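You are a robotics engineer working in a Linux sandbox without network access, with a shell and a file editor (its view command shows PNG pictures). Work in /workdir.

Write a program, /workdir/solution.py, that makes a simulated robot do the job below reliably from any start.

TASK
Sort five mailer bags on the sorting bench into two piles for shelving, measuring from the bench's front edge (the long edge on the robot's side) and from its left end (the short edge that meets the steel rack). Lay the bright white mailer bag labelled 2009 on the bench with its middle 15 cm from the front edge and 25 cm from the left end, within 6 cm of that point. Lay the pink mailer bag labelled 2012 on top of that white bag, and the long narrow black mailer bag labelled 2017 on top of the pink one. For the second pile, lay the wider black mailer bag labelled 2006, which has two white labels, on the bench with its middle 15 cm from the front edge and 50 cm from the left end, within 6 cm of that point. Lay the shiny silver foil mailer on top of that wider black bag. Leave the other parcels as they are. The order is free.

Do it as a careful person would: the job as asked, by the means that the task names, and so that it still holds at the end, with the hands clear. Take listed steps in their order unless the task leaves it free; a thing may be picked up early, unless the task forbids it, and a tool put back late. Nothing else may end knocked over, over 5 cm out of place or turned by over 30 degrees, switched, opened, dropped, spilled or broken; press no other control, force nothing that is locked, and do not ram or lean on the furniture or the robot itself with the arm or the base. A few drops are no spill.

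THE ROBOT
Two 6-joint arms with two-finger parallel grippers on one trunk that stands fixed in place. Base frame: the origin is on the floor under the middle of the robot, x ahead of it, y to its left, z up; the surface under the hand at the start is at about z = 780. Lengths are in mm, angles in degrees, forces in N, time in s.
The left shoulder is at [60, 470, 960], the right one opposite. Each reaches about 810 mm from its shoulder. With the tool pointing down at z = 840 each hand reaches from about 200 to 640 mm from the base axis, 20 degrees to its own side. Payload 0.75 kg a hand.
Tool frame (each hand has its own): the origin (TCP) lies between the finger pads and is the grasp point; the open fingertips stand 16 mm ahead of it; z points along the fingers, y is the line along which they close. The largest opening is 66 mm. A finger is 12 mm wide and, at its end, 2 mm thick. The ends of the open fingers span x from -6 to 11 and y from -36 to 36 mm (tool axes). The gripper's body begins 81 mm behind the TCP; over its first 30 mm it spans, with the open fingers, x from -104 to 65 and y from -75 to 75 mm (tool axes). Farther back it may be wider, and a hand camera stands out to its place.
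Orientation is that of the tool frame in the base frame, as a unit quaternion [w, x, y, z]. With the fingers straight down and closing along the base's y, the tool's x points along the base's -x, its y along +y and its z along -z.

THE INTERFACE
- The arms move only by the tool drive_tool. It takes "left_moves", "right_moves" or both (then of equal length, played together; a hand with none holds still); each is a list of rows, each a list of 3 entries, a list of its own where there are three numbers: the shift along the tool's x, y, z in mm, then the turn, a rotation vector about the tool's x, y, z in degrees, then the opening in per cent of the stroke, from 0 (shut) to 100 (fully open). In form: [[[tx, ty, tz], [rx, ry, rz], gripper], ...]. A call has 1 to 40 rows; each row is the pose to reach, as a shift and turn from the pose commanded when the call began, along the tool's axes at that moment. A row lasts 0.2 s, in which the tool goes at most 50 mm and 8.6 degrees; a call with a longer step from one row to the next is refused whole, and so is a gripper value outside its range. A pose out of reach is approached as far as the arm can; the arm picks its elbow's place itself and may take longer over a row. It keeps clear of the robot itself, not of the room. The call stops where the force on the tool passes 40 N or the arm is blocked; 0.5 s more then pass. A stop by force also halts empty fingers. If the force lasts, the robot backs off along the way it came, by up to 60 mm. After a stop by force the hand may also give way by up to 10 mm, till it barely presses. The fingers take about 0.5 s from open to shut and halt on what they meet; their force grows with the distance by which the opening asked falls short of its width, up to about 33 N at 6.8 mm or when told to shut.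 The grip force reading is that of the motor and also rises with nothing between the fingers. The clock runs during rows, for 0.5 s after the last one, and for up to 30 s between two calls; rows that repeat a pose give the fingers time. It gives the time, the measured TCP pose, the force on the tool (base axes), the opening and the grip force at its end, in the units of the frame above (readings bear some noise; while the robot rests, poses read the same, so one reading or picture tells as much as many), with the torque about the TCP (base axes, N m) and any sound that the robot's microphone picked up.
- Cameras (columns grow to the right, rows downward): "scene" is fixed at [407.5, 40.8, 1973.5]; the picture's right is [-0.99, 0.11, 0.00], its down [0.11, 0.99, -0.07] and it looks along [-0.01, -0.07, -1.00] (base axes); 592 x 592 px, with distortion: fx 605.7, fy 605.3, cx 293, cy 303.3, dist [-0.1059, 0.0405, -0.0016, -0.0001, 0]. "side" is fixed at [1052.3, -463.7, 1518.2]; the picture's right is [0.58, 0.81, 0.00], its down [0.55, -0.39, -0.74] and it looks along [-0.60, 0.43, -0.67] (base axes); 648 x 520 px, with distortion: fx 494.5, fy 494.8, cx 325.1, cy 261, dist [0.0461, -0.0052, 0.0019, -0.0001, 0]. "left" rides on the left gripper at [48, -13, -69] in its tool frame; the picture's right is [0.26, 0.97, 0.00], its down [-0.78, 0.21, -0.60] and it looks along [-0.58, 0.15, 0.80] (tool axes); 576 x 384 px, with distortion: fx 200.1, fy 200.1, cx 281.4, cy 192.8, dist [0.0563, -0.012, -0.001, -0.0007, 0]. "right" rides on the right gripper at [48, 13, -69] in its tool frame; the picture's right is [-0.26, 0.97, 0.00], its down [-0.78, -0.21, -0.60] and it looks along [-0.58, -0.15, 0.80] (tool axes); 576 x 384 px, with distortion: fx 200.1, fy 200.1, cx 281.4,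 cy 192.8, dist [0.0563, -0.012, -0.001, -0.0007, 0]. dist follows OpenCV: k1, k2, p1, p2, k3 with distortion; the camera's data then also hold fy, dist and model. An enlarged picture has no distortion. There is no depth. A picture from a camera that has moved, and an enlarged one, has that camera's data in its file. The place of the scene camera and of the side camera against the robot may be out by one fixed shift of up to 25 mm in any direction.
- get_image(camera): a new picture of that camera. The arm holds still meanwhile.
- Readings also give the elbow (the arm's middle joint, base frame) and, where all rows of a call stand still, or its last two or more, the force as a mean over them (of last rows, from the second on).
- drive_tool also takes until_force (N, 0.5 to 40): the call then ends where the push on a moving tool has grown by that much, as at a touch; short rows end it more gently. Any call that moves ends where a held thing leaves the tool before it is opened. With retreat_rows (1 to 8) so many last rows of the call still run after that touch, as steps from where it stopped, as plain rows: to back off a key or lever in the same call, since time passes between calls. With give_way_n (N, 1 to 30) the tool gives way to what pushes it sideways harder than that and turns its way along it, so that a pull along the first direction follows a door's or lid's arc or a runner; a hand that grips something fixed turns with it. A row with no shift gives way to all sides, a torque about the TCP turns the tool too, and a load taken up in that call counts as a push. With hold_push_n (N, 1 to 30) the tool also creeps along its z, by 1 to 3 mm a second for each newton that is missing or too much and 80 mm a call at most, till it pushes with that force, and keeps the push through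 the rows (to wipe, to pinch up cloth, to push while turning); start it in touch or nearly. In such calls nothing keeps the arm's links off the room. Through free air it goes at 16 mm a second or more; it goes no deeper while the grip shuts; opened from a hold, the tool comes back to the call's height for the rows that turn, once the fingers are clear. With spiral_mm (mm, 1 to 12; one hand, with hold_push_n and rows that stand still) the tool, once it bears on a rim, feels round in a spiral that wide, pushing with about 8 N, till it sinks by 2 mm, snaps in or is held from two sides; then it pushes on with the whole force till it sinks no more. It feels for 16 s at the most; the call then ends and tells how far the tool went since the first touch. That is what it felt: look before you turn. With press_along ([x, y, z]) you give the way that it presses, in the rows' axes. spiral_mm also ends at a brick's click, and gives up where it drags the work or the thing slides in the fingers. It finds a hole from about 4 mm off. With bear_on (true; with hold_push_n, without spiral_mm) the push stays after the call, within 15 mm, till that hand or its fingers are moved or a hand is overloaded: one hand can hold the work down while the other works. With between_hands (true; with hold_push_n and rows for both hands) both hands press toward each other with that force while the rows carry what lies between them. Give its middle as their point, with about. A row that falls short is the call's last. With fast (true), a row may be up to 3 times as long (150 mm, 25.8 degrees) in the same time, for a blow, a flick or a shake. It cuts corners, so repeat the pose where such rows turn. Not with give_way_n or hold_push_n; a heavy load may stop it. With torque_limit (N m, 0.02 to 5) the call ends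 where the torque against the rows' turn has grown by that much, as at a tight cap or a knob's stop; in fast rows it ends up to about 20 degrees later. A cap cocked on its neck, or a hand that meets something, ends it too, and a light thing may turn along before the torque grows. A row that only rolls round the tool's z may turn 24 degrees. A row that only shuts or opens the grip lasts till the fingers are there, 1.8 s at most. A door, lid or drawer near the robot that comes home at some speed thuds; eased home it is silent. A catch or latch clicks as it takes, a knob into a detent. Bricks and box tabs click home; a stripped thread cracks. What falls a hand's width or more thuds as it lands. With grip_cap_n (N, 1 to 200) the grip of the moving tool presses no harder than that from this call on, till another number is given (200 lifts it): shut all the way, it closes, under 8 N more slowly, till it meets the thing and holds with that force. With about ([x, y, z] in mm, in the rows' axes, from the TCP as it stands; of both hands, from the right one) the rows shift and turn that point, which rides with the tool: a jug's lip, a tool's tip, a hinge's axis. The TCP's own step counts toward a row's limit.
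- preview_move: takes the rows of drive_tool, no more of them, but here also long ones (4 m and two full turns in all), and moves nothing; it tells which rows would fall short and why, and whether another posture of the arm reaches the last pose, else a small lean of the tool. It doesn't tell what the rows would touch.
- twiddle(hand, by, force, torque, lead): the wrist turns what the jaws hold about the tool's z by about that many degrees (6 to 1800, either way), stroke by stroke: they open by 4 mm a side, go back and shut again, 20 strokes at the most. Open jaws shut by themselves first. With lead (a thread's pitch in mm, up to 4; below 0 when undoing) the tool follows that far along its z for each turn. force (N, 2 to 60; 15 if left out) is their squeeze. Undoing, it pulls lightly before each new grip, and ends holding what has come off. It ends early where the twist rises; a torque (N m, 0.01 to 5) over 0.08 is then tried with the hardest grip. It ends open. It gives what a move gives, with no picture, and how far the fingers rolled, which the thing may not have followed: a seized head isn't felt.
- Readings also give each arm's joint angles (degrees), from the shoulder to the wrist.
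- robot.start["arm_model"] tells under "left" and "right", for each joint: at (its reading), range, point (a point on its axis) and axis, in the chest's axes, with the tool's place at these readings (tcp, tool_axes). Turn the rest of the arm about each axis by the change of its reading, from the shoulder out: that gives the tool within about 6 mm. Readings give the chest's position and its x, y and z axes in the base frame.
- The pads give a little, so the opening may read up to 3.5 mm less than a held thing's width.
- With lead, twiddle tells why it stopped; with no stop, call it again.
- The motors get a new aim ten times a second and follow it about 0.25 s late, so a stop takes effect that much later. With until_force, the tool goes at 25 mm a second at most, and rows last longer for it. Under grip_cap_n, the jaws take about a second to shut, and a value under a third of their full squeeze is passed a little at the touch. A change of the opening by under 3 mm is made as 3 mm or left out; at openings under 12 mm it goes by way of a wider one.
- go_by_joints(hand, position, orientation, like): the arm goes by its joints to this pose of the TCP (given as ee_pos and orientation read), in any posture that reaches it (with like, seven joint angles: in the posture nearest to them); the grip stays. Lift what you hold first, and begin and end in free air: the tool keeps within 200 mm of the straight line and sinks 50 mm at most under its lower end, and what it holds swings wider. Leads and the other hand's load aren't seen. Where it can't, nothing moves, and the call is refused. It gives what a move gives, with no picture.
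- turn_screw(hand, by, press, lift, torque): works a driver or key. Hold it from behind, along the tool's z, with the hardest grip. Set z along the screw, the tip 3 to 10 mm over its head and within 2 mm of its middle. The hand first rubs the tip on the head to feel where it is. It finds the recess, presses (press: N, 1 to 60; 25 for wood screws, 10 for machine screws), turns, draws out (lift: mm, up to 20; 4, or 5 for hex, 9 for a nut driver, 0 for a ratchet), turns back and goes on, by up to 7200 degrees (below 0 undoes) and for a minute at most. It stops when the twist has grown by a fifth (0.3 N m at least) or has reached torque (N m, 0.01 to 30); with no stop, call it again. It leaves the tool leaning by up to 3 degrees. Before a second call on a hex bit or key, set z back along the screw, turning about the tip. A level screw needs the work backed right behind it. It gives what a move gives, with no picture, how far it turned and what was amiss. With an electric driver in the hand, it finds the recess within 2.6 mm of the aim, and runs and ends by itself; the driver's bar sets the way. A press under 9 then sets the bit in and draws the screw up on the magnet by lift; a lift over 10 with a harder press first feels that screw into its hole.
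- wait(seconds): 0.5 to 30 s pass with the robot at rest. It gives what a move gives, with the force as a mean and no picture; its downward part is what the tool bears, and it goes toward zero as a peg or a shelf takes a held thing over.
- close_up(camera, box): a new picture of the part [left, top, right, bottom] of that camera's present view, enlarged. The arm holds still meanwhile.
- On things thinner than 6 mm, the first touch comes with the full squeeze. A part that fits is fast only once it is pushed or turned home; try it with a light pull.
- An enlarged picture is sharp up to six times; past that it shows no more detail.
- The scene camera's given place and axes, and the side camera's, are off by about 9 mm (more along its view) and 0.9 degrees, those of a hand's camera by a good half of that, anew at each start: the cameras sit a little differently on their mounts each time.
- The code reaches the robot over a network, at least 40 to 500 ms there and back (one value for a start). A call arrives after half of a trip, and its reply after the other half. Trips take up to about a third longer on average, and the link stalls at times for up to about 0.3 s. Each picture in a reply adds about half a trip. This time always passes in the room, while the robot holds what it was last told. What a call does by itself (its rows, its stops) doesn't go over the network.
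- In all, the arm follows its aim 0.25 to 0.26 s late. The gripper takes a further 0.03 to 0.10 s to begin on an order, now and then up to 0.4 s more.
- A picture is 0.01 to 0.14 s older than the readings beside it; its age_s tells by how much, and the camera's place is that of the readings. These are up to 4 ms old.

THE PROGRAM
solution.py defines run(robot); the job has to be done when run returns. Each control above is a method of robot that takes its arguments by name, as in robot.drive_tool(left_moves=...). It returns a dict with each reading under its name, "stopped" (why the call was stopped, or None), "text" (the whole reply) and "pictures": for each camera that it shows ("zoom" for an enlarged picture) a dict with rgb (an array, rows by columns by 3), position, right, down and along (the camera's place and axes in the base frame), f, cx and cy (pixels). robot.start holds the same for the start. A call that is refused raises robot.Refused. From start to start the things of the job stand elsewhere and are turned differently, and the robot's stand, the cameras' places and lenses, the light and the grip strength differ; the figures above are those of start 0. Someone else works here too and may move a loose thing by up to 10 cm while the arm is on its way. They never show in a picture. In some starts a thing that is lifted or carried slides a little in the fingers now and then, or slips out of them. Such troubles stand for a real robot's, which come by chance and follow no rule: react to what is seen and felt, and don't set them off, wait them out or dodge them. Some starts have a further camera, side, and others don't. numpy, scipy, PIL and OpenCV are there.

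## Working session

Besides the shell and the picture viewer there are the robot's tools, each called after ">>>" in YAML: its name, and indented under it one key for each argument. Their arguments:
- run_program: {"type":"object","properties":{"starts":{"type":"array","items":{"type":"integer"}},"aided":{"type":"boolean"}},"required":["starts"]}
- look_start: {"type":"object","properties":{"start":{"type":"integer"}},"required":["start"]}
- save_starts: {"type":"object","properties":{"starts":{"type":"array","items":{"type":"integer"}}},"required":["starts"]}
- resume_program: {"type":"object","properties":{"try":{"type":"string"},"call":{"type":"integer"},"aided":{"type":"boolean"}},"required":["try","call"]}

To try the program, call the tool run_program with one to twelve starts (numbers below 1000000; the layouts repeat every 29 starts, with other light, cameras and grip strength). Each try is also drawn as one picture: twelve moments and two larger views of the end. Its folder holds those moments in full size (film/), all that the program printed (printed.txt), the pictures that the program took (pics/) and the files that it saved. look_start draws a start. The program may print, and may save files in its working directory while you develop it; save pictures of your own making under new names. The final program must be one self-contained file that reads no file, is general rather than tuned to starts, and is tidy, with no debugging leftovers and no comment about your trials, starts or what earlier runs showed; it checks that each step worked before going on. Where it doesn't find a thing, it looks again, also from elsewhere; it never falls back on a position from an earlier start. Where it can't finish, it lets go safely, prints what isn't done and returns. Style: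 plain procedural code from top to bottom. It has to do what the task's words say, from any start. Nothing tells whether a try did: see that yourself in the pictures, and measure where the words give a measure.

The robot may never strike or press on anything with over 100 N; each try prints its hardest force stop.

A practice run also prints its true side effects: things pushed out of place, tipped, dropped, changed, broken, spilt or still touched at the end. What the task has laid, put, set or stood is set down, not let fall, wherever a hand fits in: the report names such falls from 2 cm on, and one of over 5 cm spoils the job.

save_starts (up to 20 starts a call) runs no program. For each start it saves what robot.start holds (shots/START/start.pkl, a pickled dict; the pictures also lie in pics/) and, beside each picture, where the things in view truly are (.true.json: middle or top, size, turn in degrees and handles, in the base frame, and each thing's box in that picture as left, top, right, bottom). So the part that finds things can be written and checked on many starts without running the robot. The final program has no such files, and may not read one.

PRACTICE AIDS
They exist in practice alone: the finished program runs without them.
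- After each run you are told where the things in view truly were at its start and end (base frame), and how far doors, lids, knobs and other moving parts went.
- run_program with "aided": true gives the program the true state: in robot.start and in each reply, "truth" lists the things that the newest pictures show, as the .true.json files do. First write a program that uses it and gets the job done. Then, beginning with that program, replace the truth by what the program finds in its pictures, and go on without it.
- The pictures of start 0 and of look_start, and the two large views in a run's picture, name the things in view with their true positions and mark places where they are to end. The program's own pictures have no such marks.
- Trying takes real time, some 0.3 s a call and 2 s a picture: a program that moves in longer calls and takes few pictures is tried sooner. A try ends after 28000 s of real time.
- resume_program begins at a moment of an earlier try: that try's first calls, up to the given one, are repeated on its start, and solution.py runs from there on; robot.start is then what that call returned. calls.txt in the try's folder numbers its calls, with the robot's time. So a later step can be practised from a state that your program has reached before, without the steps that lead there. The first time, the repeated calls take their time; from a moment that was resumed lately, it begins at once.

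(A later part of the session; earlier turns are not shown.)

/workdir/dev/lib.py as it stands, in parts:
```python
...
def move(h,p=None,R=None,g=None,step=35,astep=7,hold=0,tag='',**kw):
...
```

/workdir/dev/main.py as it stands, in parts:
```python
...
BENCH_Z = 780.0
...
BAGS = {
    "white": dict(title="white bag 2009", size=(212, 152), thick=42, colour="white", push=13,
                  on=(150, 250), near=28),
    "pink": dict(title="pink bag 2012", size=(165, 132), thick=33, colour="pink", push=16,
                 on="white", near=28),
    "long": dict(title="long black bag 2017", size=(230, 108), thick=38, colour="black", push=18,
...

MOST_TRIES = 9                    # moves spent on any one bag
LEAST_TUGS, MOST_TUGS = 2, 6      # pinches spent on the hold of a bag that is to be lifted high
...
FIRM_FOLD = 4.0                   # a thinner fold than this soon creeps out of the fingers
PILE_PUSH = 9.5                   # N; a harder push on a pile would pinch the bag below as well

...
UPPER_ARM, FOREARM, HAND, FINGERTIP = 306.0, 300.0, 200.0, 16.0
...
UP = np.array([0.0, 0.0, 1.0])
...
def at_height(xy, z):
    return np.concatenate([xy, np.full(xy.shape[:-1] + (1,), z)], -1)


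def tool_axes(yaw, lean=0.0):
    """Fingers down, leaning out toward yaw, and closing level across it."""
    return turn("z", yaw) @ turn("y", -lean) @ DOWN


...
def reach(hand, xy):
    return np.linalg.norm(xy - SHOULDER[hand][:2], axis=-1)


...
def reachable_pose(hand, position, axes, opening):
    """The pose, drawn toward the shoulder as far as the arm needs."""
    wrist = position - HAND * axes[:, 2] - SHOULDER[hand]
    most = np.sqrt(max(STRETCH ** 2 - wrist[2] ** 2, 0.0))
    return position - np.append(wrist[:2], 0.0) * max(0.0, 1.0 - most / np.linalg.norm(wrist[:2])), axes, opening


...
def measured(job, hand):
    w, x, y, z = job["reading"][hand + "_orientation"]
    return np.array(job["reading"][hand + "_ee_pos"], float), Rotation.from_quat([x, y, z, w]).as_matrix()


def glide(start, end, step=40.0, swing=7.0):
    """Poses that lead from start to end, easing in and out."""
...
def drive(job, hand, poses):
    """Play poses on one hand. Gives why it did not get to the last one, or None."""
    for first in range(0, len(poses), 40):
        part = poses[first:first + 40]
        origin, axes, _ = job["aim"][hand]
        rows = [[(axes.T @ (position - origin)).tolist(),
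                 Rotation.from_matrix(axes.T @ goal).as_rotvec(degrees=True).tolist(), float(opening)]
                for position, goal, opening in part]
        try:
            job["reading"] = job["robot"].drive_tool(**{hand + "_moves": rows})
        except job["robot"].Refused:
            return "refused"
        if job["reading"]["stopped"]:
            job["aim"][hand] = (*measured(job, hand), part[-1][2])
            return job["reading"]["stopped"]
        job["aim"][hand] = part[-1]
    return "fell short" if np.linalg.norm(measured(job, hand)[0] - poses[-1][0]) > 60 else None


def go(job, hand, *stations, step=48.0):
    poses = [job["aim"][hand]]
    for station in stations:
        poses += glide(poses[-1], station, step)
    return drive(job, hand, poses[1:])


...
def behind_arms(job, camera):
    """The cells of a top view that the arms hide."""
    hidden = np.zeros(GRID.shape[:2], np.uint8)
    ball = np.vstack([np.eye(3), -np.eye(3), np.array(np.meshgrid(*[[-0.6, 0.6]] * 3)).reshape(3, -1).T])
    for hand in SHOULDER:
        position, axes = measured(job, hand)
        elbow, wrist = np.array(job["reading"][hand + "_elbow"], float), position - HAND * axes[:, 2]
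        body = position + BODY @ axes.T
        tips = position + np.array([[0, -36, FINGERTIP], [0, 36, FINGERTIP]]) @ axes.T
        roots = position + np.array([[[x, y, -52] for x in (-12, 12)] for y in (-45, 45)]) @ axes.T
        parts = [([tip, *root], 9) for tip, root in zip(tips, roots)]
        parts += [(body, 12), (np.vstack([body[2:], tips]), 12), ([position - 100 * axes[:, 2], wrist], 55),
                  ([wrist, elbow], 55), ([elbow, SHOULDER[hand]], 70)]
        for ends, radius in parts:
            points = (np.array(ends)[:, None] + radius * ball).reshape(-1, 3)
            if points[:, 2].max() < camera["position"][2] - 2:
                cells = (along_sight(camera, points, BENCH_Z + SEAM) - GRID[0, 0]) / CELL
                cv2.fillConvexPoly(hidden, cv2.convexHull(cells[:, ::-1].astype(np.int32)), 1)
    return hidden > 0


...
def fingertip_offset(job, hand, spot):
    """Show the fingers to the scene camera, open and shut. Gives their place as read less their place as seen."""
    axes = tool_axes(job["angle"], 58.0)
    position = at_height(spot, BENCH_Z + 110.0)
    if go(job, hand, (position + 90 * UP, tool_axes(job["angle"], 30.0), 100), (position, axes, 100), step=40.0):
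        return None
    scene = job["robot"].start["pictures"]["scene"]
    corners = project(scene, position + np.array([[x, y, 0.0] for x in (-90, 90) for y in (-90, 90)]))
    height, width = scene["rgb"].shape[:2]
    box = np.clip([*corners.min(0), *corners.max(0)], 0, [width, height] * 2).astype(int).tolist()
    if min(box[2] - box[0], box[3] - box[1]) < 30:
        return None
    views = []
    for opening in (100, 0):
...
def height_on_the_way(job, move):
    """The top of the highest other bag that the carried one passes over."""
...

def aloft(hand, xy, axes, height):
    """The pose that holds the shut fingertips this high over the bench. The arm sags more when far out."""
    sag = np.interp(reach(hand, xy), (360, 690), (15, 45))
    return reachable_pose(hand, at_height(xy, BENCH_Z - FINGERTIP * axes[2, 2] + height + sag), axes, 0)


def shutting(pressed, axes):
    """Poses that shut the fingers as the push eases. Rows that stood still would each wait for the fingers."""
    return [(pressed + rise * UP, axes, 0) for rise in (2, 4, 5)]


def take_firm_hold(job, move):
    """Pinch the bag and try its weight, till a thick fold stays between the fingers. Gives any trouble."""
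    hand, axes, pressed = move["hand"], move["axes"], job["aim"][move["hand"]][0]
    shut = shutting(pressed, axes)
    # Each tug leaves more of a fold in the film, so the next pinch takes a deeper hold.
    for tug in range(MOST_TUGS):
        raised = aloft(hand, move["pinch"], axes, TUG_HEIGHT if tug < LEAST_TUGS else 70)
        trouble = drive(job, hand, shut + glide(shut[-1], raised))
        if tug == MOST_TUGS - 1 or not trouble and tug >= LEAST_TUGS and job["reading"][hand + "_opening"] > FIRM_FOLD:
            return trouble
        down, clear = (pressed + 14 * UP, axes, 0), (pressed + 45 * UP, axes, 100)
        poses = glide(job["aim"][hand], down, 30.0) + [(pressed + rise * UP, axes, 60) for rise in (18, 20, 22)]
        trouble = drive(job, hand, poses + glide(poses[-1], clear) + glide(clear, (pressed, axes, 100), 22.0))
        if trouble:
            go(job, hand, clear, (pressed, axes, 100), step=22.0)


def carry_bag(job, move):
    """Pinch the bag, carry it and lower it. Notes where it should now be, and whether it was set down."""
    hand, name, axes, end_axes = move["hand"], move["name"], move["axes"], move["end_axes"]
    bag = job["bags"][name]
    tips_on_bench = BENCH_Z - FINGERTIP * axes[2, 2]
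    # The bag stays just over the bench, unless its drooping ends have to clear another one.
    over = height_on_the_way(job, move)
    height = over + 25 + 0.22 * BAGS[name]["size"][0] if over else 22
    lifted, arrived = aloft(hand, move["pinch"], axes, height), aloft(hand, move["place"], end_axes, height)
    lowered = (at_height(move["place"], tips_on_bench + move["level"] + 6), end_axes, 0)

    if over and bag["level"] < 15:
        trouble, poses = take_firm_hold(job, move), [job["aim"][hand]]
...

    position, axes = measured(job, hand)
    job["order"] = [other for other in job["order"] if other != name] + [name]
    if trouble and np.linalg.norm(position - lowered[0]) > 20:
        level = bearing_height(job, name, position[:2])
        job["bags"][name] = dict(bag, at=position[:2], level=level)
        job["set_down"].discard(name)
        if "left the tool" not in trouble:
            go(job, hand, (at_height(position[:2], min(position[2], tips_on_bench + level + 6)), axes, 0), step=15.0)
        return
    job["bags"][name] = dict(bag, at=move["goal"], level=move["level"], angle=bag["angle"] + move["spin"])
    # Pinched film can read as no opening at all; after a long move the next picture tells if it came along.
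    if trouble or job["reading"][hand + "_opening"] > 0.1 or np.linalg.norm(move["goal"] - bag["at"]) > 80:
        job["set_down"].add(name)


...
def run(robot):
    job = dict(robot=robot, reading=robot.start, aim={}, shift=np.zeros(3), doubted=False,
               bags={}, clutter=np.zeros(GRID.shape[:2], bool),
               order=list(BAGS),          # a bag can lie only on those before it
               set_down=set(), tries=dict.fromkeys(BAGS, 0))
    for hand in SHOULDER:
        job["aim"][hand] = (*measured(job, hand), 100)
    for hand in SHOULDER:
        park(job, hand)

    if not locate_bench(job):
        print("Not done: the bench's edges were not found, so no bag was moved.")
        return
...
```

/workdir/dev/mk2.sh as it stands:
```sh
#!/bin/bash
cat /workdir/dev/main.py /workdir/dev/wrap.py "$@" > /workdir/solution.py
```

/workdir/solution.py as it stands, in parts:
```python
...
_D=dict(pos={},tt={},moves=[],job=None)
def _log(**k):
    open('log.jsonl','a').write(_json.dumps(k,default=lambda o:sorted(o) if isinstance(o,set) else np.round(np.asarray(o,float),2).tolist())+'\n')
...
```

>>> run_program:
  starts: [1025,1027,1013,1018,1021,1031,1022,1015,1012,1026,1028,1029]
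  aided: true

```text
start 1025: the program ran to its end; ended at 309 s after 149 calls; force stops 0; side effects: none; picture: runs/032_start1025/film.png
truly, at the start (base frame, mm): mailer bag middle [622.0, 278.0, 807.0], turned -90.0 degrees; sorting bench front top [365.0, -450.0, 780.0], turned -90.0 degrees; mailer bag middle [618.0, 68.0, 800.0], turned -90.0 degrees; mailer bag middle [616.0, -124.0, 805.0], turned 0.0 degrees; mailer bag middle [379.0, -265.0, 803.0], turned 4.0 degrees; foil mailer middle [601.0, -290.0, 799.0], turned 0.0 degrees; parcel box middle [600.0, -475.0, 815.0], turned -84.0 degrees
truly, at the end (base frame, mm): mailer bag middle [390.0, 143.0, 796.0]; sorting bench front top [365.0, -450.0, 780.0], turned -90.0 degrees; mailer bag middle [392.0, 125.0, 824.0]; mailer bag middle [385.0, 128.0, 857.0]; mailer bag middle [392.0, -105.0, 794.0]; foil mailer middle [390.0, -126.0, 827.0]; parcel box middle [610.0, -615.0, 810.0], turned -94.0 degrees; parcel box middle [600.0, -475.0, 815.0], turned -84.0 degrees
truly, parts that move: flat kitchen scale tare button slides from 0 (shut) to 2 (open) mm: -0 at the start, -0 to -0 on the way, -0 at the end
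Both piles are laid.
V3,0 whL piL ! loR? loR loL wiR foR | real 928 wh 9/z16 pi 18/z44 lo 8/z77 wi 9/z14 fo 21/z47

start 1027: the program ran to its end; ended at 261 s after 128 calls; force stops 0; side effects: none; picture: runs/032_start1027/film.png
truly, at the start (base frame, mm): mailer bag middle [616.0, 297.0, 807.0], turned 87.0 degrees; sorting bench front top [365.0, -450.0, 780.0], turned -90.0 degrees; mailer bag middle [618.0, 68.0, 800.0], turned -90.0 degrees; mailer bag middle [561.0, -108.0, 805.0], turned -176.0 degrees; mailer bag middle [379.0, -301.0, 803.0], turned 0.0 degrees; foil mailer middle [601.0, -290.0, 799.0], turned 0.0 degrees; parcel box middle [600.0, -475.0, 815.0], turned -84.0 degrees
truly, at the end (base frame, mm): mailer bag middle [387.0, 150.0, 796.0]; sorting bench front top [365.0, -450.0, 780.0], turned -90.0 degrees; mailer bag middle [385.0, 158.0, 833.0]; mailer bag middle [382.0, 138.0, 860.0]; mailer bag middle [388.0, -104.0, 796.0]; foil mailer middle [377.0, -103.0, 832.0]; parcel box middle [610.0, -615.0, 810.0], turned -94.0 degrees; parcel box middle [600.0, -475.0, 815.0], turned -84.0 degrees
truly, parts that move: flat kitchen scale tare button slides from 0 (shut) to 2 (open) mm: -0 at the start, -0 to -0 on the way, -0 at the end
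Both piles are laid.
V2,45 fell short nocal fell short fell short whL? whL piL loR loL wiR foR | real 784 wh 2/z16 pi 8/z53 lo 20/z80 wi 5/z16 fo 11/z52

start 1013: the program ran to its end; ended at 279 s after 140 calls; force stops 0; side effects: none; picture: runs/032_start1013/film.png
truly, at the start (base frame, mm): mailer bag middle [622.0, 278.0, 807.0], turned -90.0 degrees; sorting bench front top [365.0, -450.0, 780.0], turned -90.0 degrees; mailer bag middle [618.0, 68.0, 800.0], turned -90.0 degrees; mailer bag middle [616.0, -124.0, 805.0], turned 0.0 degrees; mailer bag middle [379.0, -301.0, 803.0], turned 0.0 degrees; foil mailer middle [622.0, -286.0, 799.0], turned -172.0 degrees; parcel box middle [740.0, 680.0, 1179.0], turned -92.0 degrees
truly, at the end (base frame, mm): mailer bag middle [382.0, 132.0, 796.0]; sorting bench front top [365.0, -450.0, 780.0], turned -90.0 degrees; mailer bag middle [385.0, 129.0, 834.0]; mailer bag middle [367.0, 152.0, 869.0]; mailer bag middle [379.0, -97.0, 795.0]; foil mailer middle [389.0, -94.0, 830.0]; parcel box middle [610.0, -615.0, 810.0], turned -94.0 degrees; parcel box middle [600.0, -475.0, 815.0], turned -84.0 degrees
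truly, parts that move: flat kitchen scale tare button slides from 0 (shut) to 2 (open) mm: -0 at the start, -0 to -0 on the way, -0 at the end
Both piles are laid.
V3,0 whL piL loR loL wiR foR | real 899 wh 18/z16 pi 4/z54 lo 29/z89 wi 7/z15 fo 10/z50

start 1018: the program ran to its end; ended at 415 s after 196 calls; force stops 0; side effects: none; picture: runs/032_start1018/film.png
truly, at the start (base frame, mm): mailer bag middle [622.0, 278.0, 807.0], turned -90.0 degrees; sorting bench front top [365.0, -450.0, 780.0], turned -90.0 degrees; mailer bag middle [633.0, 82.0, 800.0], turned 99.0 degrees; mailer bag middle [616.0, -124.0, 805.0], turned 0.0 degrees; mailer bag middle [379.0, -301.0, 803.0], turned 0.0 degrees; foil mailer middle [602.0, -302.0, 799.0], turned 174.0 degrees; parcel box middle [600.0, -475.0, 815.0], turned -84.0 degrees; parcel box middle [740.0, 680.0, 1179.0], turned -92.0 degrees
truly, at the end (base frame, mm): mailer bag middle [393.0, 154.0, 795.0]; sorting bench front top [365.0, -450.0, 780.0], turned -90.0 degrees; mailer bag middle [398.0, 136.0, 829.0]; mailer bag middle [374.0, 144.0, 859.0]; mailer bag middle [405.0, -110.0, 795.0]; foil mailer middle [404.0, -120.0, 830.0]; parcel box middle [610.0, -615.0, 810.0], turned -94.0 degrees; parcel box middle [600.0, -475.0, 815.0], turned -84.0 degrees
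truly, parts that move: flat kitchen scale tare button slides from 0 (shut) to 2 (open) mm: -0 at the start, -0 to -0 on the way, -0 at the end
Both piles are laid.
V2,45 whL piL loR loL ! loL wiR foR ! foR ! ! ! foR | real 1205 wh 9/z15 pi 19/z49 lo 25/z79 wi 22/z15 fo 10/z50

start 1021: the program ran to its end; ended at 269 s after 125 calls; force stops 0; side effects: none; picture: runs/032_start1021/film.png
truly, at the start (base frame, mm): mailer bag middle [598.0, 289.0, 807.0], turned 103.0 degrees; sorting bench front top [365.0, -450.0, 780.0], turned -90.0 degrees; mailer bag middle [631.0, 55.0, 800.0], turned 1.0 degrees; mailer bag middle [677.0, -136.0, 805.0], turned -180.0 degrees; mailer bag middle [379.0, -301.0, 803.0], turned 0.0 degrees; foil mailer middle [623.0, -304.0, 799.0], turned 178.0 degrees; parcel box middle [740.0, 680.0, 1179.0], turned -92.0 degrees
truly, at the end (base frame, mm): mailer bag middle [395.0, 144.0, 796.0]; sorting bench front top [365.0, -450.0, 780.0], turned -90.0 degrees; mailer bag middle [403.0, 132.0, 835.0]; mailer bag middle [408.0, 136.0, 869.0]; mailer bag middle [390.0, -113.0, 795.0]; foil mailer middle [413.0, -115.0, 830.0]; parcel box middle [610.0, -615.0, 810.0], turned -94.0 degrees; parcel box middle [600.0, -475.0, 815.0], turned -84.0 degrees
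Both piles are laid.
V2,45 whL piL loR loL wiR foR | real 804 wh 12/z16 pi 14/z55 lo 6/z89 wi 14/z15 fo 23/z50

start 1031: the program ran to its end; ended at 363 s after 156 calls; force stops 0; side effects: none; picture: runs/032_start1031/film.png
truly, at the start (base frame, mm): mailer bag middle [572.0, 278.0, 807.0], turned -90.0 degrees; sorting bench front top [315.0, -450.0, 780.0], turned -90.0 degrees; mailer bag middle [568.0, 68.0, 800.0], turned -90.0 degrees; mailer bag middle [583.0, -126.0, 805.0], turned -172.0 degrees; mailer bag middle [329.0, -301.0, 803.0], turned 0.0 degrees; foil mailer middle [562.0, -282.0, 799.0], turned 1.0 degrees; parcel box middle [690.0, 680.0, 1179.0], turned -92.0 degrees
truly, at the end (base frame, mm): mailer bag middle [330.0, 140.0, 795.0]; sorting bench front top [315.0, -450.0, 780.0], turned -90.0 degrees; mailer bag middle [326.0, 141.0, 835.0]; mailer bag middle [327.0, 139.0, 870.0]; mailer bag middle [331.0, -106.0, 795.0]; foil mailer middle [320.0, -115.0, 831.0]; parcel box middle [560.0, -615.0, 810.0], turned -94.0 degrees; parcel box middle [550.0, -475.0, 815.0], turned -84.0 degrees
truly, parts that move: flat kitchen scale tare button slides from 0 (shut) to 2 (open) mm: -0 at the start, -0 to -0 on the way, -0 at the end
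Both piles are laid.
V2,45 whL piL ! ! ! piL loR loL wiR foR | real 1108 wh 11/z15 pi 4/z55 lo 2/z90 wi 7/z15 fo 14/z51

start 1022: the program ran to its end; ended at 272 s after 138 calls; force stops 0; side effects: none; picture: runs/032_start1022/film.png
truly, at the start (base frame, mm): mailer bag middle [562.0, 342.0, 807.0], turned 97.0 degrees; sorting bench front top [315.0, -400.0, 780.0], turned -90.0 degrees; mailer bag middle [580.0, 125.0, 800.0], turned 5.0 degrees; mailer bag middle [566.0, -74.0, 805.0], turned 0.0 degrees; mailer bag middle [329.0, -251.0, 803.0], turned 0.0 degrees; foil mailer middle [542.0, -243.0, 799.0], turned -5.0 degrees; parcel box middle [690.0, 730.0, 1179.0], turned -92.0 degrees; parcel box middle [550.0, -425.0, 815.0], turned -84.0 degrees
truly, at the end (base frame, mm): mailer bag middle [358.0, 203.0, 796.0]; sorting bench front top [315.0, -400.0, 780.0], turned -90.0 degrees; mailer bag middle [385.0, 198.0, 837.0]; mailer bag middle [380.0, 220.0, 868.0]; mailer bag middle [338.0, -40.0, 794.0]; foil mailer middle [359.0, -39.0, 831.0]; parcel box middle [560.0, -565.0, 810.0], turned -94.0 degrees; parcel box middle [550.0, -425.0, 815.0], turned -84.0 degrees
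truly, parts that move: flat kitchen scale tare button slides from 0 (shut) to 2 (open) mm: -0 at the start, -0 to -0 on the way, -0 at the end
Both piles are laid.
V2,45 whL piL loR loL wiR? wiR foR | real 790 wh 23/z16 pi 27/z57 lo 23/z88 wi 10/z14 fo 21/z51

start 1015: the program ran to its end; ended at 324 s after 159 calls; force stops 0; side effects: none; picture: runs/032_start1015/film.png
truly, at the start (base frame, mm): mailer bag middle [625.0, 263.0, 807.0], turned 90.0 degrees; sorting bench front top [365.0, -450.0, 780.0], turned -90.0 degrees; mailer bag middle [618.0, 68.0, 800.0], turned -90.0 degrees; mailer bag middle [665.0, -131.0, 805.0], turned -179.0 degrees; mailer bag middle [379.0, -301.0, 803.0], turned 0.0 degrees; foil mailer middle [599.0, -306.0, 799.0], turned -10.0 degrees; parcel box middle [740.0, 680.0, 1179.0], turned -92.0 degrees
truly, at the end (base frame, mm): mailer bag middle [390.0, 137.0, 796.0]; sorting bench front top [365.0, -450.0, 780.0], turned -90.0 degrees; mailer bag middle [396.0, 133.0, 829.0]; mailer bag middle [411.0, 142.0, 857.0]; mailer bag middle [388.0, -110.0, 795.0]; foil mailer middle [387.0, -96.0, 830.0]; parcel box middle [610.0, -615.0, 810.0], turned -94.0 degrees; parcel box middle [600.0, -475.0, 815.0], turned -84.0 degrees
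truly, parts that move: flat kitchen scale tare button slides from 0 (shut) to 2 (open) mm: -0 at the start, -0 to -0 on the way, -0 at the end
Both piles are laid.
V2,45 whL piL ! ! loR loL wiR foR ! foR | real 1025 wh 14/z16 pi 7/z49 lo 17/z77 wi 10/z15 fo 14/z50

start 1012: the program ran to its end; ended at 290 s after 139 calls; force stops 0; side effects: none; picture: runs/032_start1012/film.png
truly, at the start (base frame, mm): mailer bag middle [603.0, 294.0, 807.0], turned -99.0 degrees; sorting bench front top [365.0, -450.0, 780.0], turned -90.0 degrees; mailer bag middle [618.0, 68.0, 800.0], turned -90.0 degrees; mailer bag middle [616.0, -124.0, 805.0], turned 0.0 degrees; mailer bag middle [368.0, -298.0, 803.0], turned -173.0 degrees; foil mailer middle [634.0, -272.0, 799.0], turned -176.0 degrees; parcel box middle [740.0, 680.0, 1179.0], turned -92.0 degrees
truly, at the end (base frame, mm): mailer bag middle [383.0, 137.0, 796.0]; sorting bench front top [365.0, -450.0, 780.0], turned -90.0 degrees; mailer bag middle [371.0, 149.0, 830.0]; mailer bag middle [371.0, 134.0, 858.0]; mailer bag middle [389.0, -102.0, 795.0]; foil mailer middle [381.0, -115.0, 831.0]; parcel box middle [610.0, -615.0, 810.0], turned -94.0 degrees; parcel box middle [600.0, -475.0, 815.0], turned -84.0 degrees
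truly, parts that move: flat kitchen scale tare button slides from 0 (shut) to 2 (open) mm: -0 at the start, -0 to -0 on the way, -0 at the end
Both piles are laid.
V2,45 whL ! piL loR loL wiR foR | real 908 wh 13/z16 pi 17/z50 lo 15/z78 wi 4/z15 fo 15/z51

start 1026: the program ran to its end; ended at 306 s after 146 calls; force stops 1, the hardest at 40 N; side effects: none; picture: runs/032_start1026/film.png
truly, at the start (base frame, mm): mailer bag middle [622.0, 285.0, 807.0], turned 91.0 degrees; sorting bench front top [365.0, -450.0, 780.0], turned -90.0 degrees; mailer bag middle [633.0, 75.0, 800.0], turned -88.0 degrees; mailer bag middle [680.0, -124.0, 805.0], turned -169.0 degrees; mailer bag middle [393.0, -296.0, 803.0], turned 176.0 degrees; foil mailer middle [601.0, -290.0, 799.0], turned 0.0 degrees; parcel box middle [740.0, 680.0, 1179.0], turned -92.0 degrees; parcel box middle [600.0, -475.0, 815.0], turned -84.0 degrees
truly, at the end (base frame, mm): mailer bag middle [395.0, 136.0, 796.0]; sorting bench front top [365.0, -450.0, 780.0], turned -90.0 degrees; mailer bag middle [396.0, 138.0, 836.0]; mailer bag middle [402.0, 136.0, 870.0]; mailer bag middle [388.0, -106.0, 795.0]; foil mailer middle [363.0, -107.0, 832.0]; parcel box middle [610.0, -615.0, 810.0], turned -94.0 degrees; parcel box middle [600.0, -475.0, 815.0], turned -84.0 degrees
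truly, parts that move: flat kitchen scale tare button slides from 0 (shut) to 2 (open) mm: -0 at the start, -0 to -0 on the way, -0 at the end
Both piles are laid.
V3,0 whL piL loR loL F wiR foR | real 969 wh 17/z16 pi 2/z56 lo 6/z90 wi 7/z15 fo 25/z52

start 1028: the program ran to its end; ended at 400 s after 187 calls; force stops 0; side effects: none; picture: runs/032_start1028/film.png
truly, at the start (base frame, mm): mailer bag middle [622.0, 278.0, 807.0], turned -90.0 degrees; sorting bench front top [365.0, -450.0, 780.0], turned -90.0 degrees; mailer bag middle [608.0, 76.0, 800.0], turned 87.0 degrees; mailer bag middle [613.0, -140.0, 805.0], turned 175.0 degrees; mailer bag middle [379.0, -301.0, 803.0], turned 0.0 degrees; foil mailer middle [601.0, -290.0, 799.0], turned 0.0 degrees; parcel box middle [600.0, -475.0, 815.0], turned -84.0 degrees; parcel box middle [740.0, 680.0, 1179.0], turned -92.0 degrees
truly, at the end (base frame, mm): mailer bag middle [380.0, 139.0, 795.0]; sorting bench front top [365.0, -450.0, 780.0], turned -90.0 degrees; mailer bag middle [369.0, 130.0, 836.0]; mailer bag middle [349.0, 127.0, 874.0]; mailer bag middle [398.0, -101.0, 795.0]; foil mailer middle [392.0, -129.0, 829.0]; parcel box middle [610.0, -615.0, 810.0], turned -94.0 degrees; parcel box middle [600.0, -475.0, 815.0], turned -84.0 degrees
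Both piles are laid.
V3,0 whL piL? piL ! piL loR loL wiR ! wiR foR | real 1237 wh 12/z15 pi 14/z56 lo 20/z94 wi 13/z15 fo 29/z49

start 1029: the program ran to its end; ended at 306 s after 139 calls; force stops 0; side effects: none; picture: runs/032_start1029/film.png
truly, at the start (base frame, mm): mailer bag middle [553.0, 329.0, 807.0], turned -81.0 degrees; sorting bench front top [315.0, -400.0, 780.0], turned -90.0 degrees; mailer bag middle [577.0, 117.0, 800.0], turned 83.0 degrees; mailer bag middle [552.0, -59.0, 805.0], turned 6.0 degrees; mailer bag middle [329.0, -251.0, 803.0], turned 0.0 degrees; foil mailer middle [551.0, -240.0, 799.0], turned 0.0 degrees; parcel box middle [550.0, -425.0, 815.0], turned -84.0 degrees
truly, at the end (base frame, mm): mailer bag middle [333.0, 180.0, 796.0]; sorting bench front top [315.0, -400.0, 780.0], turned -90.0 degrees; mailer bag middle [328.0, 167.0, 832.0]; mailer bag middle [309.0, 161.0, 866.0]; mailer bag middle [334.0, -64.0, 794.0]; foil mailer middle [345.0, -68.0, 829.0]; parcel box middle [560.0, -565.0, 810.0], turned -94.0 degrees; parcel box middle [550.0, -425.0, 815.0], turned -84.0 degrees
truly, parts that move: flat kitchen scale tare button slides from 0 (shut) to 2 (open) mm: -0 at the start, -0 to -0 on the way, -0 at the end
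Both piles are laid.
V3,0 whL piL loR loL wiR foR | real 969 wh 20/z16 pi 14/z52 lo 20/z86 wi 14/z14 fo 12/z49
```

```bash
cd /workdir; cat > dev/tg.py <<'E'
# per lift onto a pile: openings at each tug, drift of the bag, and the outcome
import sys,json,glob,re,numpy as np
R=lambda v:','.join(f'{x:.0f}' for x in v)
for name in sys.argv[2].split(','):
  for d in sorted(glob.glob('/workdir/runs/'+sys.argv[1])):
    E=[json.loads(l) for l in open(d+'/log.jsonl')]; V=next((e['v'] for e in E if e['ev']=='variant'),'')
    for i,e in enumerate(E):
        if e['ev']=='survey' and not (e['args'] and e['args'][0]): S=e
        if e['ev']=='plan' and e['name']==name and e['level']>20:
            j=next((m for m in range(i,len(E)) if E[m]['ev']=='moved'),len(E)); D=[x for x in E[i:j] if x['ev']=='drive']
            c=[m for m,x in enumerate(D) if x['g']==0]
            if not c: continue
            nx=next(x for x in E[j:] if x['ev']=='survey'); P=D[c[0]-1]; b={'pink':'white','long':'pink','foil':'wide'}[name]
            o=f"{d[-4:]} {V} {name} ln{e['plan']['lean']:2d} F{P['F'][2]:.0f} "
            for m in c:
                x=D[m]; o+=(f"!{re.search(r'row (\d+)',x['stop']).group(1)}/{x['rows']}{'F' if 'force' in x['stop'] else ''}" if x['stop'] else f"{x['op']:.0f}")+f"(z{x['p'][2]-780:.0f} h{x['bag']['centre'][2]-x['p'][2]:.0f}) "
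            L=D[c[-2]-1] if len(c)>1 else P
            o+=f"drift {R(np.array(L['bag']['centre'][:2])-P['bag']['centre'][:2])} end {R(np.array(nx['true'][name][:2])-e['goal'])} z{nx['true'][name][2]-780:.0f} below {np.linalg.norm(np.array(nx['true'][b][:2])-S['true'][b][:2]):.0f}"
            print(o)
E
python dev/tg.py '032_*' long,pink,foil
```

```text
1012 [2, 45] long ln12 F18 6(z63 h-20) 2(z59 h-28) 3(z83 h-27) 2(z85 h-33) 7(z84 h-22) 0(z103 h-21) drift -12,18 end -16,15 z78 below 21
1013 [3, 0] long ln 3 F18 8(z26 h-7) 7(z22 h-5) 7(z24 h-5) 10(z90 h-6) 9(z101 h-8) drift -13,14 end -17,12 z89 below 1
1015 [2, 45] long ln 9 F21 7(z59 h-20) 6(z58 h-26) 7(z85 h-24) 2(z103 h-20) drift 8,26 end 6,15 z77 below 3
1018 [2, 45] long ln 0 F18 5(z62 h-23) 3(z62 h-12) 4(z87 h-30) !2/18(z94 h-77) drift -3,34 end -54,-129 z16 below 1
1018 [2, 45] long ln 0 F19 7(z60 h-20) 8(z60 h-12) 12(z84 h-8) 12(z99 h-7) drift 6,-6 end -14,9 z79 below 1
1021 [2, 45] long ln 3 F18 8(z61 h-9) 8(z63 h-13) 9(z88 h-12) 8(z101 h-10) drift -4,-10 end 3,-10 z89 below 1
1022 [2, 45] long ln 6 F18 8(z60 h-13) 9(z61 h-11) 8(z85 h-7) 8(z101 h-5) drift 6,-1 end -10,-1 z88 below 0
1025 [3, 0] long ln21 F19 6(z31 h-14) 8(z29 h-11) 6(z31 h-15) 8(z87 h-16) 8(z94 h-12) drift 0,19 end -8,8 z77 below 2
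1026 [3, 0] long ln 6 F17 10(z26 h-9) 8(z26 h-7) 8(z22 h-3) !3/7F(z19 h0) 8(z99 h-3) 8(z108 h-3) drift -4,-4 end -1,12 z90 below 1
1027 [2, 45] long ln 0 F15 8(z61 h-11) 6(z61 h-21) 9(z85 h-10) 10(z99 h-8) drift 5,-9 end -7,-11 z80 below 3
1028 [3, 0] long ln 6 F19 8(z26 h-7) 9(z29 h-9) 8(z27 h-6) 10(z86 h-6) 11(z100 h-6) drift -9,14 end -18,10 z94 below 3
1029 [3, 0] long ln 0 F19 7(z28 h-9) 6(z27 h-9) 4(z33 h-14) 8(z86 h-9) 9(z101 h-11) drift -7,-4 end -19,-6 z86 below 2
1031 [2, 45] long ln 0 F20 6(z58 h-12) 10(z57 h-7) 12(z84 h-14) 10(z102 h-11) drift -3,7 end -5,4 z90 below 1
1012 [2, 45] pink ln30 F15 7(z57 h-18) 2(z62 h-24) 4(z85 h-26) 7(z82 h-16) 2(z69 h-14) drift -3,7 end 2,13 z55 below 2
1013 [3, 0] pink ln30 F16 8(z29 h-11) 7(z31 h-14) 7(z31 h-14) 8(z84 h-14) 8(z65 h-10) drift -3,-4 end 5,-7 z57 below 2
1015 [2, 45] pink ln30 F17 4(z60 h-12) 7(z57 h-13) 3(z83 h-17) 2(z101 h-50) 3(z100 h-44) 7(z101 h-22) 7(z72 h-16) drift 5,-22 end -2,-5 z57 below 0
1018 [2, 45] pink ln30 F15 4(z60 h-21) 6(z60 h-15) 8(z84 h-11) 2(z67 h-15) drift 4,6 end 14,-12 z51 below 6
1021 [2, 45] pink ln33 F15 7(z59 h-19) 6(z58 h-24) 8(z83 h-14) 7(z64 h-9) drift 2,7 end 4,-20 z57 below 1
1022 [2, 45] pink ln12 F17 7(z64 h-18) 7(z63 h-21) 8(z90 h-19) 7(z68 h-8) drift -10,-2 end 20,-24 z60 below 0
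1025 [3, 0] pink ln33 F15 6(z29 h-13) 6(z30 h-14) 5(z33 h-17) 3(z84 h-20) 2(z85 h-26) 3(z84 h-27) !16/17(z66 h-16) drift -1,2 end 7,-15 z48 below 1
1026 [3, 0] pink ln30 F17 6(z29 h-12) 5(z30 h-14) 4(z29 h-13) 2(z84 h-20) 3(z83 h-23) 4(z83 h-24) 3(z66 h-10) drift 2,4 end -3,15 z58 below 0
1027 [2, 45] pink ln33 F15 4(z57 h-14) 5(z55 h-21) 8(z83 h-11) 4(z64 h-11) drift 7,5 end 7,14 z54 below 1
1028 [3, 0] pink ln21 F18 8(z26 h-10) 8(z28 h-12) 6(z30 h-12) 2(z89 h-16) 4(z88 h-28) !5/17(z126 h-110) drift -7,1 end 260,1 z15 below 0
1028 [3, 0] pink ln30 F16 9(z22 h-7) 8(z22 h-2) 8(z21 h-3) 8(z86 h-4) 8(z64 h-8) drift 4,8 end -15,-1 z58 below 0
1029 [3, 0] pink ln15 F16 6(z27 h-9) 6(z28 h-8) 2(z33 h-13) 4(z85 h-18) 1(z68 h-10) drift -9,-11 end -10,-7 z57 below 1
1031 [2, 45] pink ln24 F17 5(z59 h-15) 5(z61 h-19) 2(z83 h-16) !7/7(z86 h-69) !7/7(z107 h-92) !7/7(z91 h-76) drift -2,33 end 247,-14 z14 below 0
1031 [2, 45] pink ln18 F17 7(z61 h-16) 6(z60 h-16) 7(z86 h-13) 7(z66 h-12) drift 0,4 end -9,9 z57 below 1
1012 [2, 45] foil ln 6 F13 7(z60 h-18) 6(z62 h-16) 6(z87 h-14) 6(z60 h-8) drift -3,3 end -6,4 z51 below 0
1013 [3, 0] foil ln 6 F12 7(z33 h-13) 6(z27 h-11) 4(z30 h-13) 3(z90 h-20) 6(z85 h-16) 1(z64 h-11) drift 2,-3 end 5,-0 z50 below 7
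1015 [2, 45] foil ln 0 F13 7(z60 h-17) 4(z62 h-18) 6(z86 h-20) !10/27(z125 h-111) drift -5,-4 end 166,-163 z14 below 0
1015 [2, 45] foil ln 0 F15 5(z62 h-17) 6(z60 h-18) 2(z86 h-19) 6(z85 h-16) 2(z60 h-8) drift 2,1 end -7,12 z50 below 2
1018 [2, 45] foil ln 0 F12 4(z60 h-22) 2(z61 h-23) 2(z87 h-26) 2(z87 h-23) 2(z84 h-22) 3(z85 h-23) !3/27(z110 h-96) drift -3,-2 end 174,-191 z14 below 0
1018 [2, 45] foil ln 0 F12 3(z63 h-18) !6/6(z62 h-48) !7/7(z100 h-86) 4(z99 h-23) !1/27(z103 h-88) drift 0,-6 end 165,-226 z14 below 0
1018 [2, 45] foil ln 0 F13 8(z61 h-10) 8(z62 h-5) 8(z85 h-4) 7(z58 h-6) drift -7,15 end 2,-12 z50 below 0
1021 [2, 45] foil ln 6 F13 8(z63 h-13) 8(z65 h-10) 7(z87 h-8) 7(z59 h-6) drift -5,-10 end 16,-15 z50 below 0
1022 [2, 45] foil ln 0 F12 7(z61 h-14) 5(z62 h-12) 6(z85 h-10) 6(z58 h-6) drift -2,-3 end 8,-18 z51 below 0
1025 [3, 0] foil ln 0 F13 12(z27 h-10) 6(z28 h-12) 7(z27 h-8) 6(z87 h-11) 2(z63 h-14) drift -23,18 end -1,-17 z47 below 1
1026 [3, 0] foil ln 0 F12 7(z29 h-13) 7(z26 h-10) 7(z24 h-9) 2(z86 h-22) 8(z89 h-12) 8(z58 h-6) drift 2,13 end -32,11 z52 below 2
1027 [2, 45] foil ln 0 F14 7(z62 h-18) 8(z62 h-12) 8(z84 h-13) 7(z59 h-7) drift -2,11 end -6,6 z52 below 0
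1028 [3, 0] foil ln 0 F13 6(z26 h-10) 6(z26 h-8) 8(z29 h-6) 8(z88 h-14) 7(z58 h-4) drift -6,17 end -13,-17 z49 below 1
1029 [3, 0] foil ln 0 F13 6(z25 h-8) 6(z26 h-10) 7(z29 h-11) 2(z88 h-21) 4(z85 h-22) 1(z62 h-13) drift 3,-8 end -1,-6 z49 below 7
1031 [2, 45] foil ln 0 F12 8(z61 h-12) 7(z62 h-11) 8(z88 h-11) 8(z62 h-10) drift -4,11 end -12,-4 z51 below 1
```

```bash
cd /workdir; python - <<'E'
import json,glob,re,numpy as np
R=lambda v:','.join(f'{x:.0f}' for x in v)
for name in ('long','pink','foil'):
  for d in sorted(glob.glob('/workdir/runs/032_*')):
    E=[json.loads(l) for l in open(d+'/log.jsonl')]; V=next((e['v'] for e in E if e['ev']=='variant'),'')
    if d[-4:] not in ('1012','1015','1018','1025','1028','1031','1013'): continue
    for i,e in enumerate(E):
        if e['ev']=='plan' and e['name']==name and e['level']>20:
            j=next((m for m in range(i,len(E)) if E[m]['ev']=='moved'),len(E)); D=[x for x in E[i:j] if x['ev']=='drive']
            c=[m for m,x in enumerate(D) if x['g']==0 and D[m-1]['g']==100]
            if c: print(d[-4:],V[1],name,' '.join(f"[z{D[m-1]['p'][2]-780:.0f} F{D[m-1]['F'][2]:.0f} {R(np.array(D[m-1]['p'][:2])-D[m-1]['bag']['centre'][:2])} b{D[m-1]['bag']['centre'][2]-780:.0f}>{D[m]['op']:.0f}]" for m in c))
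E
```

```text
1012 45 long [z22 F18 0,-11 b19>6] [z23 F19 3,-24 b18>2] [z21 F19 -2,-29 b18>3] [z20 F17 1,-33 b18>2] [z20 F19 9,-31 b17>7]
1013 0 long [z19 F18 -2,11 b19>8] [z17 F21 -1,9 b17>7] [z18 F17 3,3 b16>7] [z17 F16 12,-3 b16>10]
1015 45 long [z20 F21 4,-2 b18>7] [z19 F18 4,7 b17>6] [z20 F17 -4,-27 b17>7]
1018 45 long [z20 F18 -6,2 b17>5] [z19 F18 -6,-36 b18>3] [z20 F18 3,-29 b17>4]
1018 45 long [z20 F19 8,1 b16>7] [z20 F22 5,4 b16>8] [z21 F20 3,6 b16>12]
1025 0 long [z23 F19 3,-4 b16>6] [z22 F20 0,-23 b15>8] [z23 F20 -4,-25 b16>6] [z22 F19 0,-24 b16>8]
1028 0 long [z20 F19 2,-11 b18>8] [z20 F20 7,-21 b17>9] [z20 F20 9,-25 b17>8] [z19 F16 13,-27 b16>10]
1031 45 long [z19 F20 -1,-11 b19>6] [z18 F17 -0,-27 b18>10] [z18 F21 0,-22 b17>12]
1012 45 pink [z24 F15 -9,-9 b17>7] [z24 F15 -4,-7 b15>2] [z24 F14 -6,-9 b15>4] [z23 F14 -4,-15 b15>7]
1013 0 pink [z26 F16 3,8 b17>8] [z25 F15 5,9 b15>7] [z25 F14 6,12 b15>7] [z25 F16 6,12 b15>8]
1015 45 pink [z21 F17 -2,2 b16>4] [z20 F16 1,3 b15>7] [z21 F17 -4,-1 b14>3] [z25 F11 -11,-42 b16>2] [z28 F11 6,-20 b16>3] [z26 F10 -4,23 b15>7]
1018 45 pink [z29 F15 -12,1 b17>4] [z27 F14 -10,0 b16>6] [z26 F15 -14,-2 b15>8]
1025 0 pink [z24 F15 1,-6 b17>6] [z23 F16 -3,-10 b16>6] [z23 F16 -1,-15 b16>5] [z22 F17 1,-2 b15>3] [z24 F17 -1,-11 b15>2] [z22 F15 3,-6 b15>3]
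1028 0 pink [z22 F18 5,-9 b17>8] [z22 F17 9,-29 b17>8] [z22 F17 6,-31 b16>6] [z22 F18 7,-33 b17>2] [z22 F18 14,-10 b15>4]
1028 0 pink [z18 F16 5,-4 b15>9] [z18 F14 1,-14 b15>8] [z18 F14 -2,-18 b15>8] [z18 F13 -0,-17 b15>8]
1031 45 pink [z23 F17 5,-10 b20>5] [z21 F16 2,-25 b19>5] [z21 F18 3,-17 b18>2] [z23 F16 -1,-30 b18>0] [z26 F10 8,-47 b17>0] [z24 F8 2,-74 b16>0]
1031 45 pink [z20 F17 10,-12 b16>7] [z21 F18 7,-17 b15>6] [z21 F17 9,-17 b15>7]
1012 45 foil [z21 F13 -1,-23 b16>7] [z22 F14 1,-26 b15>6] [z21 F14 4,-26 b15>6]
1013 0 foil [z23 F12 -0,-4 b19>7] [z19 F16 0,-2 b17>6] [z22 F11 -1,4 b16>4] [z22 F10 -0,0 b16>3] [z23 F12 -0,0 b16>6]
1015 45 foil [z24 F13 -0,-4 b18>7] [z21 F10 2,-0 b16>4] [z22 F12 5,-2 b15>6]
1015 45 foil [z19 F15 1,-2 b15>5] [z19 F16 0,-7 b14>6] [z19 F18 -2,-4 b15>2] [z19 F15 -1,-4 b14>6]
1018 45 foil [z20 F12 2,2 b18>4] [z20 F13 5,4 b16>2] [z20 F14 9,-0 b16>2] [z19 F12 7,3 b15>2] [z20 F14 4,6 b15>2] [z20 F13 5,5 b15>3]
1018 45 foil [z22 F12 1,5 b16>3] [z23 F13 10,25 b15>0] [z32 F8 24,37 b15>0] [z30 F7 5,10 b14>4]
1018 45 foil [z19 F13 6,2 b16>8] [z18 F11 12,-1 b15>8] [z18 F11 12,-12 b15>8]
1025 0 foil [z22 F13 0,-11 b17>12] [z20 F9 6,-20 b16>6] [z20 F11 20,-34 b16>7] [z20 F10 24,-32 b17>6]
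1028 0 foil [z21 F13 6,-18 b19>6] [z19 F13 7,-31 b17>6] [z19 F13 14,-33 b17>8] [z20 F13 13,-35 b18>8]
1031 45 foil [z21 F12 1,-15 b19>8] [z17 F10 3,-33 b15>7] [z18 F11 4,-27 b16>8]
```

```bash
cd /workdir; cp dev/main_027.py dev/main.py; python - <<'E'
s=open('dev/main.py').read()
a=s.index("def carry_bag(job, move):"); b=s.index("    position, axes = measured(job, hand)\n    job[\"order\"]")
new='''def aloft(hand, xy, axes, height):
    """The pose that holds the shut fingertips this high over the bench. The arm sags more when far out."""
    sag = np.interp(reach(hand, xy), (360, 690), (15, 45))
    return reachable_pose(hand, at_height(xy, BENCH_Z - FINGERTIP * axes[2, 2] + height + sag), axes, 0)


def shutting(pressed, axes):
    """Poses that shut the fingers as the push eases. Rows that stood still would each wait for the fingers."""
    return [(pressed + rise * UP, axes, 0) for rise in (1, 2, 3)]


def knead(job, move):
    """Pinch the bag a few times where it lies. Its film keeps the fold, so later pinches take a deeper hold."""
    hand, axes, pressed = move["hand"], move["axes"], job["aim"][move["hand"]][0]
    squeeze = shutting(pressed, axes) + [(pressed + rise * UP, axes, 0) for rise in (10, 20, 25, 26, 25, 20, 14)]
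    again = [(pressed + rise * UP, axes, opening) for rise, opening in
             ((18, 60), (20, 60), (22, 60), (35, 100), (45, 100), (35, 100), (15, 100), (4, 100), (2, 100))]
    drive(job, hand, squeeze + again + squeeze + again + squeeze)


def try_weight(job, move):
    """Pinch the bag and let it hang low for a while. Gives what is wrong with the hold, or None."""
    hand, axes = move["hand"], move["axes"]
    raised = aloft(hand, move["pinch"], axes, 85)
    poses = shutting(job["aim"][hand][0], axes)
    poses += glide(poses[-1], raised)
    for _ in range(3):
        trouble = drive(job, hand, poses)
        if trouble or job["reading"][hand + "_opening"] < FIRM_FOLD:
            return trouble or "thin fold"
        poses = [(raised[0] + rise * UP, axes, 0) for rise in (15, 0, 15, 0)]
    return None


def carry_bag(job, move):
    """Pinch the bag, carry it and lower it. Notes where it should now be, and whether it was set down."""
    hand, name, axes, end_axes = move["hand"], move["name"], move["axes"], move["end_axes"]
    bag = job["bags"][name]
    tips_on_bench = BENCH_Z - FINGERTIP * axes[2, 2]
    # The bag stays just over what bears it, unless its drooping ends have to clear something higher.
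    over = height_on_the_way(job, move)
    climbs = over > bag["level"] + 10
    height = over + 25 + 0.22 * BAGS[name]["size"][0] if climbs else bag["level"] + (35 if over else 22)
    lifted, arrived = aloft(hand, move["pinch"], axes, height), aloft(hand, move["place"], end_axes, height)
    lowered = (at_height(move["place"], tips_on_bench + move["level"] + 6), end_axes, 0)

    if climbs and name == "long" and bag["level"] < 15 and job["tries"][name] <= MOST_TRIES - 3:
        if KNEAD and name not in job["kneaded"]:
            job["kneaded"].add(name)
            return knead(job, move)
        trouble, poses = try_weight(job, move), [job["aim"][hand]]
    else:
        trouble, poses = None, shutting(job["aim"][hand][0], axes)
    # The rest is one call, since the film creeps out of the fingers with time.
    poses += glide(poses[-1], lifted) + glide(lifted, arrived) + glide(arrived, lowered, 30.0)
    # Once the bag is down, the aim comes back up just enough to take the arm's push off it.
    poses += [(lowered[0] + rise * UP, end_axes, 0) for rise in (0, 9, 18)]
    trouble = trouble or drive(job, hand, poses)

'''
s=s[:a]+new+s[b:]
s=s.replace('''PILE_PUSH = 9.5''','''KNEAD = True
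FIRM_FOLD = 4.5                   # a thinner fold than this soon creeps out of the fingers
PILE_PUSH = 9.5''')
s=s.replace("MOST_TRIES = 9 ","MOST_TRIES = 12")
s=s.replace("set_down=set(), tries","set_down=set(), kneaded=set(), tries")
old='''            go(job, hand, (at_height(position[:2], min(position[2], tips_on_bench + level + 6)), axes, 0), step=15.0)
'''
new='''            down = at_height(position[:2], min(position[2], tips_on_bench + level + 6))
            go(job, hand, (down, axes, 0), (down + 18 * UP, axes, 0), step=25.0)
'''
assert old in s; s=s.replace(old,new)
# a row out of reach ends the call there
old='''        job["aim"][hand] = part[-1]
    return "fell short" if np.linalg.norm(measured(job, hand)[0] - poses[-1][0]) > 60 else None
'''
new='''        job["aim"][hand] = part[-1]
    return None
'''
assert old in s; s=s.replace(old,new)
old='''        if job["reading"]["stopped"]:
            job["aim"][hand] = (*measured(job, hand), part[-1][2])
            return job["reading"]["stopped"]
'''
new='''        short = "out of reach" in job["reading"]["text"] or np.linalg.norm(measured(job, hand)[0] - part[-1][0]) > 70
        if job["reading"]["stopped"] or short:
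            job["aim"][hand] = (*measured(job, hand), part[-1][2])
            return job["reading"]["stopped"] or "fell short"
'''
assert old in s; s=s.replace(old,new)
old='''    if go(job, hand, (position + 90 * UP, tool_axes(job["angle"], 30.0), 100), (position, axes, 100), step=40.0):
'''
new='''    above = reachable_pose(hand, position + 90 * UP, tool_axes(job["angle"], 30.0), 100)
    if go(job, hand, above, (position, axes, 100), step=40.0):
'''
assert old in s; s=s.replace(old,new)
open('dev/main.py','w').write(s)
E
cat > dev/var1.py <<'E'

_run0=_run
_nb=next_bag
def next_bag(job):
    n=_nb(job); return n if n in ('white','pink','long') else None
def _run(robot):
    global KNEAD
    KNEAD=bool(int(round(robot.start['left_ee_pos'][0]*10))%2)
    _D['moves'].append(f'V{KNEAD}'); _log(ev='variant',v=int(KNEAD))
    _run0(robot)
E
python - <<'E'
import json,glob,numpy as np
# how far the hand ends from its aim in ordinary calls (for the 70 mm limit)
E
dev/mk2.sh dev/var1.py; python -c "import ast;ast.parse(open('solution.py').read())"
```

```text
(no output)
```

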